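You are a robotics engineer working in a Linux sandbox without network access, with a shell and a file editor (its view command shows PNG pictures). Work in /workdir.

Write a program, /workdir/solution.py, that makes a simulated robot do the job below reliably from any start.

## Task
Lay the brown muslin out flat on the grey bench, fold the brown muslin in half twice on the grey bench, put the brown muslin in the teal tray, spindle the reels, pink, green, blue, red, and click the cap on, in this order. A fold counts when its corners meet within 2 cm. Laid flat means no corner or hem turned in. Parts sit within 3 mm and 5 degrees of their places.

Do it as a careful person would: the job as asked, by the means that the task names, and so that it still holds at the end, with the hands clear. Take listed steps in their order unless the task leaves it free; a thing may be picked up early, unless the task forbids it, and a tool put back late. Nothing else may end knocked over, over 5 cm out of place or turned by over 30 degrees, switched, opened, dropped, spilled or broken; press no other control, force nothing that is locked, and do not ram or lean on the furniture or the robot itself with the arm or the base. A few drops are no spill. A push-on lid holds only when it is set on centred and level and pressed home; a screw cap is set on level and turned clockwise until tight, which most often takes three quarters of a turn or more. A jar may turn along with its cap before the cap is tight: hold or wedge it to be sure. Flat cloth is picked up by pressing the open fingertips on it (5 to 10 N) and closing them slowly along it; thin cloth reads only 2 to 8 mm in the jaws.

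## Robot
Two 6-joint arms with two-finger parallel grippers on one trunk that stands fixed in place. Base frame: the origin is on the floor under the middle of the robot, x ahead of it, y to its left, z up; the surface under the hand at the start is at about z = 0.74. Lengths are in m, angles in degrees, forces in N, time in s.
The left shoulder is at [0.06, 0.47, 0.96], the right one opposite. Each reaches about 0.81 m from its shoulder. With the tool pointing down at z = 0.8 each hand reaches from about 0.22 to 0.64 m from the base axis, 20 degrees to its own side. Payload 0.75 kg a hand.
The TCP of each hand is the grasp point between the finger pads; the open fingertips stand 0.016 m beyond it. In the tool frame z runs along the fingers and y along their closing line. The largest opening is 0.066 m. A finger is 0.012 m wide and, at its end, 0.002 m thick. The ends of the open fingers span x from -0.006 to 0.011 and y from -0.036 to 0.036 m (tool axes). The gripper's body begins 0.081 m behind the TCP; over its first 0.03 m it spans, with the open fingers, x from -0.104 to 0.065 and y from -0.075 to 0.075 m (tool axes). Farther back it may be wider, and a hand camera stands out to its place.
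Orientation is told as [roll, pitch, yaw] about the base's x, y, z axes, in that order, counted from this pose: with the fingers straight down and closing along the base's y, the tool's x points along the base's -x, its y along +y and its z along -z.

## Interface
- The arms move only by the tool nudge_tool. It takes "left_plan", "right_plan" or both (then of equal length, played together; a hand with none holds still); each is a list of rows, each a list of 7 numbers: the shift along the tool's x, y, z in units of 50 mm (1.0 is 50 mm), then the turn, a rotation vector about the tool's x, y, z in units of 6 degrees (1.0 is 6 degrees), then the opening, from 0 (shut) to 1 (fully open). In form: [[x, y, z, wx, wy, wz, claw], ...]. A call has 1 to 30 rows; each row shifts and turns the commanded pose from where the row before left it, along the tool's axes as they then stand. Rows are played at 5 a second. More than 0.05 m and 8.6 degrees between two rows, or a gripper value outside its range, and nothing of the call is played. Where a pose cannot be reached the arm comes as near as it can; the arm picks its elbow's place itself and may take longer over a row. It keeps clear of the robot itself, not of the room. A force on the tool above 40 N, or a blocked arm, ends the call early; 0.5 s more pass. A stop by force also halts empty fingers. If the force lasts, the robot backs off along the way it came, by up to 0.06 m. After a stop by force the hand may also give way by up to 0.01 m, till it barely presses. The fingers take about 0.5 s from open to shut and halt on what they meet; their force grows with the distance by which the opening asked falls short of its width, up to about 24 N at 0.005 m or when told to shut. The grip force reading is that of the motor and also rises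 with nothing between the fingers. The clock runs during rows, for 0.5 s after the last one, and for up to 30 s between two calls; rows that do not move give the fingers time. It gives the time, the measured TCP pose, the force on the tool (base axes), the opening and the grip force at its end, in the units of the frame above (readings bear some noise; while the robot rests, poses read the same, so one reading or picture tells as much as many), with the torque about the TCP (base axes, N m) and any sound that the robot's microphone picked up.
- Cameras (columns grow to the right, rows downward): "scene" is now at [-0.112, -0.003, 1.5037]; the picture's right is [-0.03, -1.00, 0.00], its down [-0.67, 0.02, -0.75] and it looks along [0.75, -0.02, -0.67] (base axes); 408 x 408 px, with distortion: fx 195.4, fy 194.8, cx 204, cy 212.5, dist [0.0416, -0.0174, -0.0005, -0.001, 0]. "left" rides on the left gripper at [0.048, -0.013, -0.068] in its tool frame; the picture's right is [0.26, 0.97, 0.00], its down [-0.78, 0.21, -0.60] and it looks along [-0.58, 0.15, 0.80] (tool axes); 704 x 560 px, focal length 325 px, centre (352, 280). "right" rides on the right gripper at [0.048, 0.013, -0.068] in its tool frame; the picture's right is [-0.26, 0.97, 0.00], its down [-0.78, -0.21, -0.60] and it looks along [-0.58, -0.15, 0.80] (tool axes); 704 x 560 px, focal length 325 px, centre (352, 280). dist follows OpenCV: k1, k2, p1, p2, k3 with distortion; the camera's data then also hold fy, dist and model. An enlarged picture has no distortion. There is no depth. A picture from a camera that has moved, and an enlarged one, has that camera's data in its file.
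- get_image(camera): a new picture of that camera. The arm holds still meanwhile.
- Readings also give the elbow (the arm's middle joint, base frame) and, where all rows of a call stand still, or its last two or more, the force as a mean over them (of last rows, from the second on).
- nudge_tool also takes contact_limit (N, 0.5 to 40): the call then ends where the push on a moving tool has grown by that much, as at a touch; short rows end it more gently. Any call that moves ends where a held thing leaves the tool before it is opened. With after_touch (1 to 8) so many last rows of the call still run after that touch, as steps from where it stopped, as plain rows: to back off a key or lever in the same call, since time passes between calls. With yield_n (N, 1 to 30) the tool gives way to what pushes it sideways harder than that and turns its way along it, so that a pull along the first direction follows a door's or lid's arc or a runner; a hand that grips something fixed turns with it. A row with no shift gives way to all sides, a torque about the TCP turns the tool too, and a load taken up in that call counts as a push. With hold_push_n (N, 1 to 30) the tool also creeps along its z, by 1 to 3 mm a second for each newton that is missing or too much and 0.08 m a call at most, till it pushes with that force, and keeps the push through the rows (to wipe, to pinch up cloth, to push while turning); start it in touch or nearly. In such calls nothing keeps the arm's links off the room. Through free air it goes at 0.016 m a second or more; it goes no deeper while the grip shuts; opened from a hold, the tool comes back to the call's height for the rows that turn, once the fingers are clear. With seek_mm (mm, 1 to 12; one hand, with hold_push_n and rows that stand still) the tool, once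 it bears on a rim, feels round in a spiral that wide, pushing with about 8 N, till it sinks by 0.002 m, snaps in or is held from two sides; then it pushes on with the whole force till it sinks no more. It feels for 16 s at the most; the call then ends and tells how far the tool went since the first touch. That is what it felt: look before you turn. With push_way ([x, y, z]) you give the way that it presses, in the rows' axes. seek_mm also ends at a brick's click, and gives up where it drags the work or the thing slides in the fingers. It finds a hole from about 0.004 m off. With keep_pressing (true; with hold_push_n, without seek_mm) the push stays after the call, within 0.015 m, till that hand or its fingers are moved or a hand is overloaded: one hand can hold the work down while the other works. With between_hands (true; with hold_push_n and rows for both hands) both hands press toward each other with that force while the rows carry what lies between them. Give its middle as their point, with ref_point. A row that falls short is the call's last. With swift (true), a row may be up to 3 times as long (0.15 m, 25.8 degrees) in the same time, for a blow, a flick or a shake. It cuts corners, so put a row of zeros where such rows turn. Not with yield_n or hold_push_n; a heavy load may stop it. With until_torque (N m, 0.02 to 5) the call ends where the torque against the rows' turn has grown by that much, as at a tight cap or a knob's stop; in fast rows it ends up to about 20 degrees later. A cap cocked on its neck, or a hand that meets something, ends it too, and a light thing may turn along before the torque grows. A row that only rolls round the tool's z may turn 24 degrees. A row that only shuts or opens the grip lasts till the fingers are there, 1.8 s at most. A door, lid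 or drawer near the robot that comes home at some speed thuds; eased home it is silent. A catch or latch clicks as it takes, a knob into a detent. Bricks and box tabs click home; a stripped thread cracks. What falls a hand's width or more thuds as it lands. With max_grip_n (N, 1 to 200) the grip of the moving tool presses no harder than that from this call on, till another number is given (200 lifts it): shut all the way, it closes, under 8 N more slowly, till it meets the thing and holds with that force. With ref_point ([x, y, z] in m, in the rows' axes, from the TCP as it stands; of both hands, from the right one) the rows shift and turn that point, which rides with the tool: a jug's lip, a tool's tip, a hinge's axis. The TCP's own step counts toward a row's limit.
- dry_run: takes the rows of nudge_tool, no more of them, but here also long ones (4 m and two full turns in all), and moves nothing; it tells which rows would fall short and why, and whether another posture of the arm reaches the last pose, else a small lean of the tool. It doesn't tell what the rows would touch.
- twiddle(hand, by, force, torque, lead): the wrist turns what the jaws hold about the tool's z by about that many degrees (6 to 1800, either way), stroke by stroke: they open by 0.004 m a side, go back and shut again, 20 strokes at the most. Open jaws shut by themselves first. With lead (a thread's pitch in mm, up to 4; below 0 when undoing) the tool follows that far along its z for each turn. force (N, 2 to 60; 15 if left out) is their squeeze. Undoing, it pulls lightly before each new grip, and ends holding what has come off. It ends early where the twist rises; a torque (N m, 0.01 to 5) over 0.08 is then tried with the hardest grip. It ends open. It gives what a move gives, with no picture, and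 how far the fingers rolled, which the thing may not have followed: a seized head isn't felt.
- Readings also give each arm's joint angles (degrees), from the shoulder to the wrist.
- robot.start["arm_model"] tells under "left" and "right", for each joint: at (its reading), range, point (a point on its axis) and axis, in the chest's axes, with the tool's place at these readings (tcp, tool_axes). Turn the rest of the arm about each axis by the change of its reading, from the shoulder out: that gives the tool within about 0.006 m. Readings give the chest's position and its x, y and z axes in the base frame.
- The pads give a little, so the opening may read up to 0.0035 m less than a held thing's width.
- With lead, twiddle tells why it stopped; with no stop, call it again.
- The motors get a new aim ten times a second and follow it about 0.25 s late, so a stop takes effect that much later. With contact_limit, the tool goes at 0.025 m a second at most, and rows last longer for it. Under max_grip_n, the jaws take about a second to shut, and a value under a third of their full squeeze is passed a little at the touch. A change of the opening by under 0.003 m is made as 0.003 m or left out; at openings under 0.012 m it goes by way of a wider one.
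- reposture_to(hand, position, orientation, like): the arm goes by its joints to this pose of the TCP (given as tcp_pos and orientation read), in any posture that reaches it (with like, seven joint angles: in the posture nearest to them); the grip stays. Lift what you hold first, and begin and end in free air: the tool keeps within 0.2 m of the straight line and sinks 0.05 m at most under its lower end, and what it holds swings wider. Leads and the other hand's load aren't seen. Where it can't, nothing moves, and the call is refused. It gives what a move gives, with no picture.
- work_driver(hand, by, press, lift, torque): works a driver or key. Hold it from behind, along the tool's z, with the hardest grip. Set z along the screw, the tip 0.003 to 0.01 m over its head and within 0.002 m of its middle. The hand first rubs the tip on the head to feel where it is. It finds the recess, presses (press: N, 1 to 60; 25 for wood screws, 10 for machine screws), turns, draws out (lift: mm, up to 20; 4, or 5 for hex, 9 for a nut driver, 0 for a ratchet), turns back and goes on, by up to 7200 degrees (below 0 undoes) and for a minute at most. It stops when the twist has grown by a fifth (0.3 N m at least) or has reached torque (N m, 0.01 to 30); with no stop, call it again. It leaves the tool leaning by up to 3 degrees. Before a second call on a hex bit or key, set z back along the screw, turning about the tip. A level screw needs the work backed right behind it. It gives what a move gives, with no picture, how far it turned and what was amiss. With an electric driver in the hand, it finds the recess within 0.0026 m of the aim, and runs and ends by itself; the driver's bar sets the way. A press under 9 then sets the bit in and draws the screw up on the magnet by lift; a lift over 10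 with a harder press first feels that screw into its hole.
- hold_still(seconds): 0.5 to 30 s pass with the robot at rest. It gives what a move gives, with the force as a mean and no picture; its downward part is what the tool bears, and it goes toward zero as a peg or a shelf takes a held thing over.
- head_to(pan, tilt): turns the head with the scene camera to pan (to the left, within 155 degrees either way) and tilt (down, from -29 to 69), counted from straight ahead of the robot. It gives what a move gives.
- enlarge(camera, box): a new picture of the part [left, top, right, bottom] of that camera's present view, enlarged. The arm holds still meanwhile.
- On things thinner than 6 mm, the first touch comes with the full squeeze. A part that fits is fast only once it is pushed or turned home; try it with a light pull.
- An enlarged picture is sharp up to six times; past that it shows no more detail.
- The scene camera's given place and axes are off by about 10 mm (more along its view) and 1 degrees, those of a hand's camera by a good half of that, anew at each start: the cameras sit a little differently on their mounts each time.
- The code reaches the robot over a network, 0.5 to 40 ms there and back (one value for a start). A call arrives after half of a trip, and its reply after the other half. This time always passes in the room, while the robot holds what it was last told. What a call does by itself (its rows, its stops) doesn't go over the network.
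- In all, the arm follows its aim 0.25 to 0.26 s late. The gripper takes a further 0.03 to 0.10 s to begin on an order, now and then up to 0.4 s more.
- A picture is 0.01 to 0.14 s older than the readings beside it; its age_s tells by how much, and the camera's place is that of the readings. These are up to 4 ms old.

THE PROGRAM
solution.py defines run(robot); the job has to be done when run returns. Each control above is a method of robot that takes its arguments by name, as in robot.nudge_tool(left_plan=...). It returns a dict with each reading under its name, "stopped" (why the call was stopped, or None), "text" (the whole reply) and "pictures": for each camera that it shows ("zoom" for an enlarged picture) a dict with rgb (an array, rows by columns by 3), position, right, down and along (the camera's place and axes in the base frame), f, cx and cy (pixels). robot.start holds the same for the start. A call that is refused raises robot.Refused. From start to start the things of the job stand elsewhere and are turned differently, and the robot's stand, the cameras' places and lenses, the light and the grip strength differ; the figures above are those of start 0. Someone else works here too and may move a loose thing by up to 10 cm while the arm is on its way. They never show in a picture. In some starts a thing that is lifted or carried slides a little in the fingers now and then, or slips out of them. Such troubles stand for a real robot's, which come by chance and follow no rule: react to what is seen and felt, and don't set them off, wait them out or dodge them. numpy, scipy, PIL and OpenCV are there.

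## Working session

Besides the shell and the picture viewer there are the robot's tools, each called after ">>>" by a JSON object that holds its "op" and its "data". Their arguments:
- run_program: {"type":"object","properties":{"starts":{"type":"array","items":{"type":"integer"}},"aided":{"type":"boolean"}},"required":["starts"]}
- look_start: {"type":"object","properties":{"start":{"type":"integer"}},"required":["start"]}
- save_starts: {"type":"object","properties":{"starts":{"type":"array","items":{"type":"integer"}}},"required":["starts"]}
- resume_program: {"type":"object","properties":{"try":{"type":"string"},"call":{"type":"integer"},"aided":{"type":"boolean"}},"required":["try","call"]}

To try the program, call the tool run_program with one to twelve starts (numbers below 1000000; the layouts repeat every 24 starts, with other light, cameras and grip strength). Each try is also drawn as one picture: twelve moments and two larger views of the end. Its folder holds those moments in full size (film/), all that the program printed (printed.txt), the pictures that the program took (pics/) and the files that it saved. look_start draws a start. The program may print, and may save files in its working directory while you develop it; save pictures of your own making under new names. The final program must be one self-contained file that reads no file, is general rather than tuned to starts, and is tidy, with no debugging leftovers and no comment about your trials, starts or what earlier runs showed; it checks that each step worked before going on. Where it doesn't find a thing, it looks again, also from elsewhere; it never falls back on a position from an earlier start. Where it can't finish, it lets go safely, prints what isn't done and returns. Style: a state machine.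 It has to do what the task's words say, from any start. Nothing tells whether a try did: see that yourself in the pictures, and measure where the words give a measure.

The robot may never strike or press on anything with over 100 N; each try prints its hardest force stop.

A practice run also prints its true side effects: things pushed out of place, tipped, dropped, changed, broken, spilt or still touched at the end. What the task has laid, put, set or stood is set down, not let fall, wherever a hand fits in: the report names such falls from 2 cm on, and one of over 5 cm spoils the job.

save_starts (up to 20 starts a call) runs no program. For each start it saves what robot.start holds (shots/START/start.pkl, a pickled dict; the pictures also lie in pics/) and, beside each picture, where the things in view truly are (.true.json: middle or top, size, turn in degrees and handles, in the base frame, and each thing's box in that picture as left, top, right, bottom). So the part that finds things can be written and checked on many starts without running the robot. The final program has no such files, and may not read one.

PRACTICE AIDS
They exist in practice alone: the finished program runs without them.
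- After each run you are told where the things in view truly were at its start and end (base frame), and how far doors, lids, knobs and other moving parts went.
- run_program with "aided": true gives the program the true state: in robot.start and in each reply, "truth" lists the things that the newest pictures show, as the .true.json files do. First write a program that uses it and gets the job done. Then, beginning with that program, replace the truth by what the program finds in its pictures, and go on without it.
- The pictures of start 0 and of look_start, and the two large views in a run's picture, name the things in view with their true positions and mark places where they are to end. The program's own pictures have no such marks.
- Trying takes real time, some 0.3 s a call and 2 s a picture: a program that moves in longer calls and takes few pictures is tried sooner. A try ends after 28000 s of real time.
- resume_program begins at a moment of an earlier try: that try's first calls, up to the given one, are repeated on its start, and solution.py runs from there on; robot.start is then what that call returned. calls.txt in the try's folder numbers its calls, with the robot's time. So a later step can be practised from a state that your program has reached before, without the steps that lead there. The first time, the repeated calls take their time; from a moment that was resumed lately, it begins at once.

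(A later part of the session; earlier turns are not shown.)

```bash
cd /workdir; sed -n 248,415p src/g_muslin.py
```

```text
        """Move the hands apart until the cloth holds them back; tells how far apart they keep it taut."""
        rig, gain = self.rig, 0.016
        while True:
            apart = rig.tip("left") - rig.tip("right")
            if norm(apart) > most - 0.008:
                return min(norm(apart), most)
            self.carry({h: [(rig.tip(h) + SIDE[h] * 0.008 * unit(apart), rig.pose(h)[1])] for h in HANDS})
            gain, last = norm(rig.tip("left") - rig.tip("right")) - norm(apart), gain
            log('   stretch', f3(norm(apart) + gain), f3(gain), f3(rig.force('right')[1] - rig.force('left')[1], 1))  #D
            if gain + last < 0.02:
                return norm(apart) - 0.004

    def let_go(self, hands, opening=0.04, rows=2):
        """Open the hands where they are and lift them off."""
        rig = self.rig
        rig.set_jaws({h: opening for h in hands}, rows)
        rig.follow({h: [reachable_pose(rig, h, rig.tip(h) + 0.05 * UP, rig.pose(h)[1])] for h in hands}, step=0.02)

    def release(self, hands, opening=0.04, rows=2):
        self.let_go(hands, opening, rows)
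        park(self.rig, hands)

    def put_down(self):
        """Lower whatever the hands still hold of the cloth onto the free part of the bench, and let go."""
        rig = self.rig
        holding = [h for h in HANDS if self.holds(h)]
        with contextlib.suppress(Trouble):
            park(rig, [OTHER[h] for h in holding if OTHER[h] not in holding])
        if any(rig.tip(h)[2] > BENCH_Z + 0.03 for h in holding):
            inward = np.mean([np.clip(rig.tip(h)[:2], self.place + 0.08, self.place + (0.16, 0.2)) - rig.tip(h)[:2]
                              for h in holding], 0) * (len(holding) == 1 or np.array([1, 0]))
            axes = {h: rig.pose(h)[1] if len(holding) == 2 else pointing(yaw_of(rig.pose(h)[1])) for h in holding}
            rig.follow({h: [reachable_pose(rig, h, at_height(rig.tip(h)[:2] + inward, z), axes[h])
                            for z in (rig.tip(h)[2], BENCH_Z + 0.03)] for h in holding})
        if holding:
            self.release(holding)

    # -- spreading

    def open_further(self, sheet):
        """One step toward flat: lay the cloth flat if its near hem lies open, lay it out by any hem that shows, or open it up.

        A move that has not helped is not repeated for ever."""
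        near_right, far_right, far_left, near_left = sheet.corners()
        hem, moves = near_left.corner - near_right.corner, self.moves
        hem_lies_open = (norm(hem) > CLOTH_SIDE - 0.02 and abs(heading(hem) - 90) < 30
                         and max(corner_doubt(near_left), corner_doubt(near_right)) < 2.5)
        middle = (far_left.corner[1] + far_right.corner[1]) / 2
        if self.is_flat_but_near(sheet) and middle < self.place[1] + CLOTH_SIDE / 2 + 0.015 and moves[-2:] != ["slide"] * 2:
            moves.append("slide")
            self.slide(sheet, middle)
        elif (hem_lies_open and sheet.share > (0.6 if moves else 0.45) and moves[-3:] != ["flat"] * 3 and moves.count("flat") < 5
              and all(self.side_grips(sheet, FLAP).values())):
            moves.append("flat")
            self.lay_flat(self.side_grips(sheet, FLAP))
        elif sheet.share > 0.55 and moves.count("hem") < 3 and (grips := self.plan_hem(sheet)):
            moves.append("hem")
            self.take_both(grips)
            self.lay_by_hem(sheet)
        elif choice := self.choose_tip(sheet, sheet.tips(), ["left"]):
            moves[:] = ["open"]
            self.open_up(sheet, self.take_one(*choice))
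        else:
            self.fetch(sheet)

    def choose_tip(self, sheet, tips, hands):
        """A hand and its grip at whichever of the tips looks most like a corner, or None."""
        choices = [(plan[0] / 3 + corner_doubt(tip) / 2 - 25 * norm(tip.point - sheet.middle) + self.chance.random(), hand, plan[1])
                   for tip in tips for hand in hands for plan in [self.plan_tip(hand, sheet, tip)] if plan]
        return min(choices, key=lambda choice: choice[0])[1:] if choices else None

    def take_one(self, hand, grip):
        if grip is None:
            raise Trouble("the muslin is out of reach")
        self.hover({hand: grip})
        return self.take(hand, grip)

    def trail(self, hand, sheet, grip, first, last):
        """Hang the cloth up by the hand that holds it, and trail it out between two places, the gripped tip ahead."""
        ahead = self.rig.arms[hand].heading_to((first + last) / 2)
        yaw = yaw_of(grip.axes) + heading(first - last) - heading(grip.spot - grip.target)
        axes = pointing(ahead + np.clip(wrap(yaw - ahead), -100, 100))
        route = [(at_height(first + t * (last - first), BENCH_Z + up), axes) for t, up in TRAIL_ROUTE]
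        self.glide({hand: (at_height((self.rig.tip(hand)[:2] + sheet.middle) / 2, BENCH_Z + 0.22), pointing(ahead))})
        self.glide({hand: route[0]})
        self.carry({hand: route[1:]}, step=0.025)

    def lay_down(self, hand):
        self.glide({hand: (at_height(self.rig.tip(hand), BENCH_Z + 0.03), pointing(yaw_of(self.rig.pose(hand)[1])))})
        self.release([hand])

    def fetch(self, sheet):
        """Lift the cloth with whichever hand reaches it, and lay it on the free part of the bench."""
        choice = self.choose_tip(sheet, sheet.tips(), HANDS)
        if choice is None:
            plans = [(*plan, hand) for hand in HANDS for point in sheet.edge[::25] for plan in [self.plan_grip(hand, sheet, point)] if plan]
            choice = min(plans, key=lambda plan: plan[0] + self.chance.random())[:0:-1] if plans else ("left", None)
        grip = self.take_one(*choice)
        self.trail(choice[0], sheet, grip, *np.array([[self.front + 0.08, self.right + 0.09], [self.front + 0.26, self.right + 0.1]]))
        self.lay_down(choice[0])

    def take_crosswise(self, sheet, grip):
        """Trail the cloth out from the left hand. It then ends in a corner, and the right hand takes the far hem beside that."""
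        first, last = np.array([self.front + 0.1, self.right + 0.05]), np.array([self.front + 0.21, self.right + 0.47])
        for _ in range(3):
            self.trail("left", sheet, grip, first, last)
            sheet = self.see()
            end = sheet.tip_toward(heading(first - last))
            hem = sheet.beside(end.index, 0.1) - sheet.beside(end.index, 0.04)
            plan = (self.plan_grip("right", sheet, sheet.beside(end.index, 0.075), heading(hem) - 90)
                    or self.plan_grip("right", sheet, sheet.beside(end.index, -FLAP)))
            log('  trail', f3(norm(end.point - last)), plan and f3(plan[0]))  #D
            if plan and norm(end.point - last) > 0.3:
                self.take_one("right", plan[1])
                return
            self.lay_down("left")
            sheet = self.see()
            grip = self.take_one(*self.choose_tip(sheet, [sheet.tip_toward(heading(first - last))], ["left"]) or ("left", None))
        raise Trouble("the muslin does not trail out")

    def open_up(self, sheet, grip):
        """Lay the cloth out as a triangle; the left hand then changes over to the hem that juts out of it.

        The right hand keeps its corner hanging free, since it would stay creased if it were folded under."""
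        rig = self.rig
        self.take_crosswise(sheet, grip)
        apart = np.clip(norm(rig.tip("left") - rig.tip("right")) - 0.02, 0.22, 0.38)
        axes = {h: pointing(-SIDE[h] * 35) for h in HANDS}
        self.glide({h: (np.array([self.front + 0.08, self.right + 0.22 + SIDE[h] * apart / 2, BENCH_Z + 0.3]), axes[h])
                    for h in HANDS})
        apart = self.stretch(0.43)
        lowest = {"left": 0.0, "right": FLAP + 0.02}
        routes = {h: [(np.array([self.front + 0.31 - 0.25 * back, self.right + 0.04 + apart * (h == "left"),
                                 BENCH_Z + max(0.25 * up, lowest[h])]), axes[h]) for back, up in LAY_ROUTE] for h in HANDS}
        self.glide({h: route[0] for h, route in routes.items()})
        self.carry({h: route[1:] for h, route in routes.items()}, step=0.022)
        self.release(["left"])
        checkpoint(JOB[0], 'triangle')  #D
        sheet = self.see()
        tip = sheet.tip_toward(162).index
        inward = perp(unit(sheet.beside(tip, -0.02) - sheet.beside(tip, -0.1)))
        self.take_one("left", self.edge_grip("left", sheet.beside(tip, -FLAP), inward, heading(inward)))
        self.lay_by_hem(sheet)

    def plan_hem(self, sheet):
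        """Both hands' grips beside the part of the outline that looks most like a hem, or None."""
        choices = []
        for a, b in itertools.permutations(sheet.tips(), 2):
            length, inward = norm(b.point - a.point), perp(unit(b.point - a.point))
            bow = np.abs((sheet.arc(a.index, b.index) - a.point) @ inward).max()
            rest = sheet.arc(b.index, a.index)
            rest = rest[(rest - a.point) @ inward > FLAP - 0.005]
            if not (0.24 < length < 0.365 and bow < 0.04 and len(rest)):
                continue
            right, left = sorted((rest[0], rest[-1]), key=lambda point: point[1])
            plans = {hand: self.plan_grip(hand, sheet, point, heading(left - right) - 90)
                     for hand, point in (("left", left), ("right", right))}
            log('  hem', f3(a.point), f3(b.point), [p and f3(p[0], 1) for p in plans.values()])  #D
            if all(plans.values()) and hands_apart({h: hover_pose(grip) for h, (_, grip) in plans.items()}) > 0.03:
                doubt = abs(length - 0.338) / 0.03 + bow / 0.012 + corner_doubt(a) + corner_doubt(b) - 2 * inward[0]
                choices.append((doubt + sum(cost for cost, _ in plans.values()) / 4 + self.chance.random(),
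                                {h: grip for h, (_, grip) in plans.items()}))
        return min(choices, key=lambda choice: choice[0])[1] if choices else None

    def take_both(self, grips):
        if not all(grips.values()):
            raise Trouble("the muslin is out of reach")
        self.hover(grips)
```

```bash
cd /workdir; cat src/h_spindle.py
```

```text
# ---------------------------------------------------------------- the spindle

PAD = np.array([0.003, 0.0, 0.009])     # middle of the part of the fingers that grips, tool frame
ABOVE_ROD = BOARD_Z + SPINDLE_HEIGHT + 0.026
CLICK_FORCE = 26.0
CAP_TURN = -90.0                        # the jaws so close along the way that the arm creeps, and the cap cannot swing that way
SETTING_LEANS = (-33.0, 40.0)           # how far the hand can lean back and forward when it sets a part down
Pick = namedtuple("Pick", "place axes opening")


def resting_lean(name, upright_lean):
    """For a part that stands upright in a hand of that lean: how it can be set down nearest to upright.

    Gives the quarter turns that it then is from upright, the hand's lean, and the rest that the part tips by itself."""
    options = []
    for quarters in (0, 1, -1, 2):
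        wanted = wrap(upright_lean + 90 * quarters)
        lean = np.clip(wanted, *SETTING_LEANS)
        options.append((abs(wanted - lean) > 28, abs(quarters) % (4 if name == "cap" else 2), abs(wanted - lean), lean))
    _, quarters, rest, lean = min(options)
    return quarters, lean, rest


def upright_lean(axis_in_hand):
    return heading([-axis_in_hand[2], -axis_in_hand[0]])


class Spindle:
    """Threading the reels on the spindle and clicking its cap on, with the right hand."""

    def __init__(self, rig, board, front, foot, places):
        self.rig, self.arm, self.board, self.front = rig, rig.arms["right"], board, front
        self.tip = at_height(foot, BOARD_Z + SPINDLE_HEIGHT)
        self.places = places        # where the loose parts were last seen
        self.threaded = []
        self.in_hand = None         # name and lie in the tool frame

    # -- the room for the hand

    def seat(self, reels):
        """The height of the top of the foot with so many reels on it."""
        return self.tip[2] - SPINDLE_HEIGHT + SPINDLE_FOOT_HEIGHT + reels * REEL_HEIGHT

    def posts(self, but=None):
        posts = [(*self.tip[:2], ROD_RADIUS, self.tip[2]), (*self.tip[:2], SPINDLE_FOOT_RADIUS, self.seat(0))]
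        posts += [(*self.tip[:2], PARTS[name].radius, self.seat(k + 1)) for k, name in enumerate(self.threaded)]
        return posts + [(*place[:2], PARTS[name].radius + 0.002, place[2] + PARTS[name].height / 2 + 0.004)
                        for name, place in self.places.items() if name != but]

    def floor(self, points):
        """The height of the board or the bench under the points."""
        local = (np.asarray(points)[..., :2] - self.board[:2]) @ np.array([toward(self.board[2]), perp(toward(self.board[2]))]).T
        return np.where(np.all(np.abs(local) < BOARD_SIZE / 2 + 0.002, -1), BOARD_Z, BENCH_Z)

    def lift_needed(self, pose, opening):
        """How far the hand has to rise from that pose to be clear of the board and the bench."""
        fingers, body = (pose[0] + points @ pose[1].T for points in hand_points("right", opening))
        return max(0.0, np.max(self.floor(fingers) + 0.002 - fingers[:, 2]), np.max(self.floor(body) + 0.008 - body[:, 2]))

    def go(self, pose, **options):
        """Travel above the rod's height; the wrist unwinds first where the short way round would pass its stop."""
        here, now = self.rig.pose("right")
        wound = [wrap(yaw_of(axes) - self.arm.heading_to(place)) for place, axes in ((here, now), pose)]
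        if abs(wound[0] - wound[1]) > 130:
            middle = (here + pose[0]) / 2
            travel(self.rig, {"right": reachable_pose(self.rig, "right", at_height(middle, max(middle[2], ABOVE_ROD)),
                                                      pointing(self.arm.heading_to(middle)))}, ABOVE_ROD, **options)
        travel(self.rig, {"right": pose}, ABOVE_ROD, **options)

    # -- looking

    def look_at(self, point, slant, far, turns):
        """A picture of the point from that far, at that slant to the fingers."""
        ahead = self.arm.heading_to(point)
        local = self.arm.mount[0] * (1, 0, 1) + far * np.array([-np.sin(np.radians(slant)), 0.0, np.cos(np.radians(slant))])
        for lean, turned in itertools.product((0, 12, 24, 36, -12), turns):
            axes = pointing(ahead + turned, lean, ahead)
            pose = point - axes @ local, axes
            if self.arm.spare(*pose) > 1 and clearance("right", pose, FULL_OPENING, self.posts()) > 0.012:
                self.go(pose, opening={"right": FULL_OPENING}, step=0.045)
                return self.look()
        raise Trouble("the hand cannot look there")

    def look(self):
        view = self.rig.look("right")
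        save(f'r{self.rig.ncall:03d}', view)  #D
        return view

    def guess(self, view, name, near):
        """The patches in that view that may be the loose part."""
        hidden = np.zeros(view.rgb.shape[:2], np.uint8)
        if name == "cap" and view.depth(self.tip) > 0.02:
            rod = Part("brown", 0.0, 0.0, ((self.seat(len(self.threaded)) - self.tip[2], 0.006), (0.003, 0.006)), ())
            hidden = filled(hidden, view.project(silhouette(view, rod, Lie(self.tip, UP))[0]))
        return [find for find in guess_part(view, PARTS[name], near, hidden) if find[1][0] > self.front - 0.015]

    def note_others(self, view, name):
        for other in self.places.keys() - {name, "cap"}:
            for _, spot in self.guess(view, other, self.places[other])[:1]:
                if norm(spot - self.places[other]) > 0.03:
                    self.places[other] = spot

    def locate(self, name):
        """How the loose part lies. It is sought where it was, and then all round the board."""
        last = self.places.get(name, at_height(self.board, BOARD_Z + 0.01))
        lookouts = [np.array([self.front + x, self.board[1] + y, last[2]]) for x in (0.06, 0.2, 0.34) for y in (-0.18, 0.0, 0.18)]
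        tried = []
        for lookout in [last] * (name in self.places) + sorted(lookouts, key=lambda lookout: norm(lookout - last)):
            with contextlib.suppress(Trouble):
                view = self.look_at(lookout, 12, 0.21, (0, 45, -45, 90, -90))
                for _, spot in self.guess(view, name, last)[:3]:
                    if all(norm(spot - other) > 0.025 for other in tried):
                        tried.append(spot)
                        lie = self.measure(name, spot, view if norm(spot - lookout) < 0.03 else None)
                        if lie:
                            self.places[name] = lie.centre
                            return lie
        raise Trouble(f"the {name} part is not in sight")

    def measure(self, name, spot, first):
        """The lie of the part that seems to be at that spot, by two pictures; None if it is not that part."""
        first = first or self.look_at(spot, 12, 0.21, (0, 45, -45, 90, -90))
        self.note_others(first, name)
        best, enough = None, 0.55
        for _, spot in self.guess(first, name, spot)[:1]:
            for turns in ((50, 90, 20), (-50, -90, -20)):
                views = [first, self.look_at(spot, 40, 0.26, turns)]
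                finds = [self.guess(view, name, spot)[:1] for view in views]
                centre, miss = triangulate(views, [find[0][0] for find in finds]) if all(finds) else (None, 1.0)
                if miss < 0.008 and BENCH_Z < centre[2] < BENCH_Z + 0.06 and norm((centre - self.tip)[:2]) > 0.012:
                    lie, agreement = find_lie(views, PARTS[name], centre)
                    if agreement > enough:
                        best, enough = (lie, views), agreement
                if enough > 0.82:
                    break
        return best and (self.orient_cap(*best) if name == "cap" else best[0])

    def orient_cap(self, lie, views):
        """The cap's axis is to point from its hole to its top."""
        cap = PARTS["cap"]
        if abs(lie.axis[2]) < 0.7:
            along = wrap(heading(lie.axis) - self.arm.heading_to(lie.centre), 180)
            other = (along - 180 * np.sign(along),) * (abs(along) > 50)
            views = views + [self.look_at(lie.centre, 45, 0.25, (along, *other, 0.6 * along, 0))]
        view = max(views, key=lambda view: abs(facing(view, lie, 1e-6)))
        sense = np.sign(facing(view, lie, 1e-6)) * (-1 if shows_hole(view, cap, lie) else 1)
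        return fit_part(views, cap, Lie(lie.centre, sense * lie.axis), LOOSE, reaches=(0.002,))[0]

    def look_at_tip(self, turned=0.0, back=0.0):
        return [self.look_at(self.tip, slant, far + back, (turned,)) for slant, far in ((42, 0.16), (14, 0.125))]

    def see_tip(self, turned=0.0):
        """Measure where the rod ends, from farther off if it is not where it was; gives the pictures."""
        for _ in range(2):
            views = self.look_at_tip(turned)
            guess = guess_tip(views, self.tip, 0.04)
            if guess is not None:
                lie, agreement = fit_part(views, ROD_END, Lie(guess, UP), UPRIGHT, reaches=(0.002,))
                log('   tip', f3(lie.centre, 4), f3(agreement, 2))  #D
                if agreement > 0.5:
                    self.tip = lie.centre
                    return views
            guess = guess_tip(self.look_at_tip(turned, 0.06), self.tip, 0.13)
            self.tip = self.tip if guess is None else guess
        raise Trouble("the end of the spindle is not in sight")

    def see_in_hand(self):
        """Measure how the part sits in the jaws, where it may have slid or swung."""
        (name, held), (place, axes), view = self.in_hand, self.rig.pose("right"), self.look()
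        fits = []
        for slid, swung in itertools.product((0.0, 0.005, -0.005), (0.0, 0.3, -0.3)):
            guess = Lie(place + axes @ (held.centre + slid * UP), axes @ turn([0.0, swung, 0.0]) @ held.axis)
            fits.append(fit_part([view], PARTS[name], guess, GRIPPED, axes, (0.3 * PARTS[name].radius, 0.0025)))
            if fits[-1][1] > 0.88:
                break
        lie, agreement = max(fits, key=lambda fit: fit[1])
        log('   in hand', f3(axes.T @ (lie.centre - place) * 1000, 1), f3(axes.T @ lie.axis), f3(agreement, 2), len(fits), 'was', f3(held.centre * 1000, 1))  #D
        if agreement < 0.6:
            raise Trouble(f"the {name} part does not sit well in the jaws")
        self.in_hand = name, Lie(axes.T @ (lie.centre - place), axes.T @ lie.axis)

    def top_reel(self, views, count):
        """The middle of the uppermost of so many reels on the spindle, or None if it does not lie there."""
        part = PARTS[list(REEL_RADIUS)[count - 1]]
        place = Lie(at_height(self.tip, self.seat(count) - REEL_HEIGHT / 2), UP)
        ring = circles_of(place, [(REEL_HEIGHT / 2, 0.016)], 16)[0]
        if not all(sample(part_mask(view, part), view.project(ring)[:, None]).mean() > 0.6 for view in views):
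            return None
        lie, agreement = fit_part(views, part, place, LOOSE)
        log('   threaded', count, f3((lie.centre - place.centre) * 1000, 1), f3(angle_between(lie.axis, UP), 1), f3(agreement, 2))  #D
        return lie.centre if norm(lie.centre - place.centre) < 0.006 else None

    def cap_gap(self):
        """How far the cap stands above its seat on the rod, or None if it is not on the rod."""
        views, cap, count = self.look_at_tip(), PARTS["cap"], len(self.threaded)
        fits = [fit_part(views, cap, Lie(self.tip + rise * UP, UP), LOOSE, reaches=(0.004, 0.002))[0] for rise in (0.0, 0.007)]
        match, centre = max(((overlap(views, cap, lie), lie.centre) for lie in fits), key=lambda fit: fit[0])
        log('   cap', f3((centre - self.tip) * 1000, 1), f3(match, 2))  #D
        if match < 0.75 or norm((centre - self.tip)[:2]) > 0.009:
            return None
        self.tip = at_height(centre, self.tip[2])
        reel = self.top_reel(views, count)
        return centre[2] - self.tip[2] - (0.0 if reel is None else reel[2] + REEL_HEIGHT / 2 - self.seat(count))

    # -- picking up and setting down

    @staticmethod
    def pick_at(name, lie, axes):
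        """The hand round the part, its pads a little below the top of a standing reel, else at the middle."""
        part, standing = PARTS[name], abs(lie.axis[2]) > 0.7
        up = lie.axis * np.sign(lie.axis[2]) if standing else UP
        axes = turn_onto(UP, up) @ axes
        place = lie.centre + up * (0.0045 if standing and name != "cap" else 0.0005) - axes @ PAD
        return Pick(place, axes, min(2 * part.radius + 0.012, FULL_OPENING))

    def plan_pick(self, name, lie):
        """The best grip on the part, and whether it can go on the spindle as it then sits in the jaws."""
        ahead, standing = self.arm.heading_to(lie.centre), abs(lie.axis[2]) > 0.7
        turns = [(turned, 0) for turned in range(-120, 121, 15)] if standing else [
            (wrap(heading(lie.axis) + way + askew - ahead), askew) for way in (0, 180) for askew in (0, 18, -18)]
        options = []
        for (turned, askew), lean, roll in itertools.product(turns, (-30, -20, -10, 0, 10, 20, 30, 38), (0, 10, -10, 20, -20)):
            pick = self.pick_at(name, lie, pointing(ahead + turned, lean) @ turn([np.radians(roll), 0.0, 0.0]))
            upright = upright_lean(pick.axes.T @ lie.axis * (1 if name == "cap" or lie.axis[2] > 0 else -1))
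            quarters, _, rest = resting_lean(name, upright)
            ready = -2 < upright < 5 and roll == 0 if name == "cap" else -2 < upright < 32
            strain = abs(turned) / 90 + abs(askew) / 6 + abs(roll) / (2 if standing else 5) + abs(lean) / 15
            options.append((strain + (not ready) * (8 + 8 * quarters + rest / 8), ready, pick))
        best = None
        for cost, ready, pick in sorted(options, key=lambda option: option[0]):
            if best and cost > best[0]:
                break
            rise = self.lift_needed(pick[:2], pick.opening)
            poses = [(pick.place + rise * UP + back, pick.axes) for back in (0.0, -0.03 * pick.axes[:, 2], 0.05 * UP)]
            if rise < 0.005 and all(self.arm.spare(*pose) > 1 for pose in poses):
                room = min(clearance("right", pose, pick.opening, self.posts(name)) for pose in poses)
                cost += 600 * rise + 400 * max(0.012 - room, 0.0)
                if room > 0.002 and (best is None or cost < best[0]):
                    best = cost, pick._replace(place=poses[0][0]), ready
        if best is None:
            raise Trouble(f"the {name} part is out of reach")
        return best[1:]

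    def holds(self, name):
        return abs(self.rig.opening("right") - 2 * PARTS[name].radius + 0.001) < 0.004

    def lower(self, place, axes):
        """Come down to a pose where something may touch. The hand homes in just above it, so that it does not press."""
        return (self.rig.move({"right": (place + 0.005 * UP, axes)}, within=0.002, step=0.01)
                or self.rig.move({"right": (place, axes)}, step=0.005))

    def pick_up(self, name):
        """Find the part and lift it; tells whether it can go on the spindle as it sits in the jaws."""
        rig, lie = self.rig, self.locate(name)
        pick, ready = self.plan_pick(name, lie)
        log('  pick', name, 'yaw', round(yaw_of(pick.axes)), 'lean', round(lean_of(pick.axes)), ready)  #D
        above = -(PARTS[name].radius * (abs(lie.axis[2]) < 0.7) + 0.026) * pick.axes[:, 2]
        self.go((pick.place + above, pick.axes), opening={"right": pick.opening})
        seen, agreement = fit_part([self.look()], PARTS[name], lie, np.r_[0.002, 0.002, 0.001, np.radians([1.5] * 3)],
                                   reaches=(0.005, 0.002))
        log('   hover', f3((seen.centre - lie.centre) * 1000, 1), f3(agreement, 2))  #D
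        if agreement < 0.6:
            raise Trouble(f"the {name} part is no longer where it was seen")
        place = pick.place + seen.centre - lie.centre
        stopped = rig.move({"right": (place + 0.75 * above, pick.axes)}, within=0.0015) or self.lower(place, pick.axes)
        if stopped or norm(rig.pose("right")[0] - place) > 0.006:
            raise Trouble(f"the fingers did not get round the {name} part")
        rig.set_jaws({"right": 0.0}, rows=3)
        log('   gripped', st(rig, 'right'))  #D
        if not self.holds(name):
            raise Trouble(f"the fingers missed the {name} part")
        place, axes = rig.pose("right")
        sense = 1 if name == "cap" or seen.axis[2] > 0 else -1
        self.in_hand = name, Lie(axes.T @ (seen.centre - place) * (1, 0, 1), unit(axes.T @ seen.axis * (sense, 0, sense)))
        self.carry([(place + 0.045 * UP, axes)], step=0.015)
        return ready

    def check_hold(self, stopped):
        name = self.in_hand[0]
        if not self.holds(name):
            raise Trouble(f"the {name} part slipped out of the fingers")
        if stopped:
            raise Trouble(f"the hand was stopped with the {name} part")

    def carry(self, route, **options):
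        self.check_hold(self.rig.follow({"right": route}, **options))

    def let_go(self, rise):
        """Open the jaws and draw the hand up."""
        rig, (name, _) = self.rig, self.in_hand
        self.in_hand = None
        rig.set_jaws({"right": min(2 * PARTS[name].radius + 0.016, FULL_OPENING)}, rows=2)
        place, axes = rig.pose("right")
        rig.move({"right": (place + rise * UP, axes)}, step=0.02)

    def set_down(self):
        """Set the part down on a free place, turned as far toward upright as the hand can."""
        rig, (name, held) = self.rig, self.in_hand
        part, lean = PARTS[name], resting_lean(name, upright_lean(held.axis))[1]
        others = [self.tip] + [place for other, place in self.places.items() if other != name]
        spots = [np.array([self.front + x, self.board[1] + y]) for x, y in ((0.12, 0.15), (0.12, 0.19), (0.12, 0.0), (0.18, -0.16))]
        spot = max(spots, key=lambda spot: min(0.14, *(norm(spot - other[:2]) for other in others)))
        options = []
        for turned in (-90, 90):
            axes = pointing(self.arm.heading_to(spot) + turned, lean)
            lowest = circles_of(Lie(np.zeros(3), axes @ held.axis), part.rims, 24)[0][:, 2].min()
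            place = at_height(spot, self.floor(spot) - lowest) - axes @ held.centre
            place = place + UP * self.lift_needed((place, axes), 2 * part.radius + 0.016)
            room = clearance("right", (place, axes), 2 * part.radius + 0.016, self.posts(name))
            options.append((min(room, 0.01) - abs(wrap(yaw_of(axes) - yaw_of(rig.pose("right")[1]))) / 1e5, place, axes))
        _, place, axes = max(options, key=lambda option: option[0])
        self.go((place + 0.03 * UP, axes))
        self.check_hold(self.lower(place, axes))
        log('   set down', name, 'lean', round(lean), st(rig, 'right'))  #D
        self.places[name] = at_height(spot, self.floor(spot) + part.height / 2)
        self.let_go(0.05)

    def put_away(self):
        """After trouble: draw the part off the rod if it is on it, and set it down."""
        try:
            if self.in_hand and self.holds(self.in_hand[0]):
                if self.off_axis() < 0.02:
                    self.back_off()
                self.set_down()
        finally:
            self.in_hand = None

    # -- putting parts on the spindle

    def pose_on_axis(self, bottom):
        """The hand's pose with the part upright over the spindle and its lower end at that height."""
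        name, held = self.in_hand
        axes = pointing(self.arm.heading_to(self.tip) + CAP_TURN * (name == "cap"))
        axes = turn_onto(axes @ held.axis, UP) @ axes
        return at_height(self.tip, bottom + PARTS[name].height / 2) - axes @ held.centre, axes

    def bottom(self):
        """The middle of the lower end of the part in the hand."""
        (name, held), (place, axes) = self.in_hand, self.rig.pose("right")
        return place + axes @ (held.centre - held.axis * PARTS[name].height / 2)

    def off_axis(self):
        return norm((self.bottom() - self.tip)[:2])

    def is_on_rod(self):
        return self.bottom()[2] < self.tip[2] - 0.004 and self.off_axis() < PARTS[self.in_hand[0]].radius / 2

    def approach(self):
        """Carry the part up beside the rod's end, and then over it."""
        (here, now), (place, axes) = self.rig.pose("right"), self.pose_on_axis(self.tip[2] + 0.016)
        away = (here - place)[:2]
        beside = at_height(place[:2] + min(norm(away), 0.1) * unit(away), place[2])
        self.carry([reachable_pose(self.rig, "right", beside + now @ FINGERTIP, pointing(yaw))
                    for yaw in (yaw_of(now), self.arm.heading_to(self.tip))] + [(place, axes)])

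    def centre_over_tip(self, heights):
        """Bring the part to these heights over the rod's end, a little short of it, since the arm creeps outward as it presses."""
        self.see_in_hand()
        name, (place, axes) = self.in_hand[0], self.pose_on_axis(self.tip[2])
        if self.arm.spare(place, axes) < -2 or lean_of(axes) > (15 if name == "cap" else 40):
            raise Trouble(f"the {name} part has swung round in the jaws")
        short = at_height(0.0005 * toward(self.arm.heading_to(self.tip)), 0.0)
        for height in heights:
            for _ in range(8 if height > 0.003 else 2):
                self.carry([(place - short + height * UP, axes)], step=0.008)
                if norm((self.bottom() + short - self.tip)[:2]) < 0.0008:
                    break
            log('   over', f3((self.bottom() - self.tip) * 1000, 1), f3(self.rig.force('right'), 1), f3(self.arm.spare(place, axes), 0))  #D

    def feel_in(self, force):
        """Press down, feeling round for the rod's end, and on with that force until the part sinks no more."""
        rig = self.rig
        rig.set_jaws({"right": 0.0}, rows=4, seek_mm=4, **pushing_down(rig, "right", force))
        rig.aim["right"], rig.lead["right"] = read_pose(rig.reading, "right"), np.zeros(6)
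        log('   felt', f3((self.bottom() - self.tip) * 1000, 1), st(rig, 'right'), [l for l in rig.reading['text'].splitlines() if not l.startswith(('left', 'right', 'chest', 'head', 'time'))])  #D
        self.check_hold(None)

    def back_off(self):
        place, axes = self.rig.pose("right")
        self.carry([(place + UP * max(self.tip[2] + 0.016 - self.bottom()[2], 0.0), axes)], step=0.012)

    def thread(self):
        """Lower the reel in the hand down the rod until it rests on those before it."""
        self.approach()
        for _ in range(3):
            self.centre_over_tip([0.005])
            self.carry([self.pose_on_axis(self.tip[2] - 0.008)], step=0.004)
            log('   entered', f3((self.bottom() - self.tip) * 1000, 1), st(self.rig, 'right'))  #D
            if not self.is_on_rod() or self.rig.force("right")[2] > 7:
                self.feel_in(6)
            if self.is_on_rod():
                break
            self.back_off()
        else:
            raise Trouble("the reel does not go on the rod")
        seat = self.seat(len(self.threaded))
        if self.bottom()[2] > seat + 0.006:
            self.check_hold(self.lower(*self.pose_on_axis(seat + 0.001)))
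        log('   seated', f3((self.bottom() - at_height(self.tip, seat)) * 1000, 1), st(self.rig, 'right'))  #D
        self.let_go(self.tip[2] + 0.015 - self.rig.tip("right")[2])

    def cap_sits(self):
        """Whether the cap in the hand was heard to click, or else is seen to stand upright round the rod's end."""
        heard = self.rig.reading["text"].partition("heard:")[2].partition("\n")[0]
        if "snap" in heard or "click" in heard:
            return True
        self.see_in_hand()
        upright = angle_between(self.rig.pose("right")[1] @ self.in_hand[1].axis, UP) < 15
        log('   cap bottom', f3((self.bottom() - self.tip) * 1000, 1), upright)  #D
        return upright and self.bottom()[2] < self.tip[2] - 0.003 and self.off_axis() < 0.0055

    def click_on(self):
        """Press the cap in the hand on the rod's end. It is let go only once it sits there."""
        self.approach()
        for _ in range(3):
            self.centre_over_tip([0.005, 0.0015, -0.002])
            self.feel_in(CLICK_FORCE)
            if self.cap_sits():
                self.let_go(0.04)
                return
            self.back_off()
        raise Trouble("the cap does not go on the rod")

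    def press_cap(self, gap):
        """Press the cap home with the shut fingertips."""
        rig = self.rig
        place, axes = reachable_pose(rig, "right", self.tip + UP * (gap + CAP_HEIGHT / 2 + 0.003), pointing(self.arm.heading_to(self.tip)))
        self.go((place + 0.02 * UP, axes), opening={"right": 0.0})
        self.lower(place, axes)
        rig.set_jaws({"right": 0.0}, rows=12, **pushing_down(rig, "right", CLICK_FORCE))
        log('   pressed', st(rig, 'right'))  #D
        rig.aim["right"], rig.lead["right"] = read_pose(rig.reading, "right"), np.zeros(6)
        rig.move({"right": (place + 0.03 * UP, axes)}, step=0.015)
```

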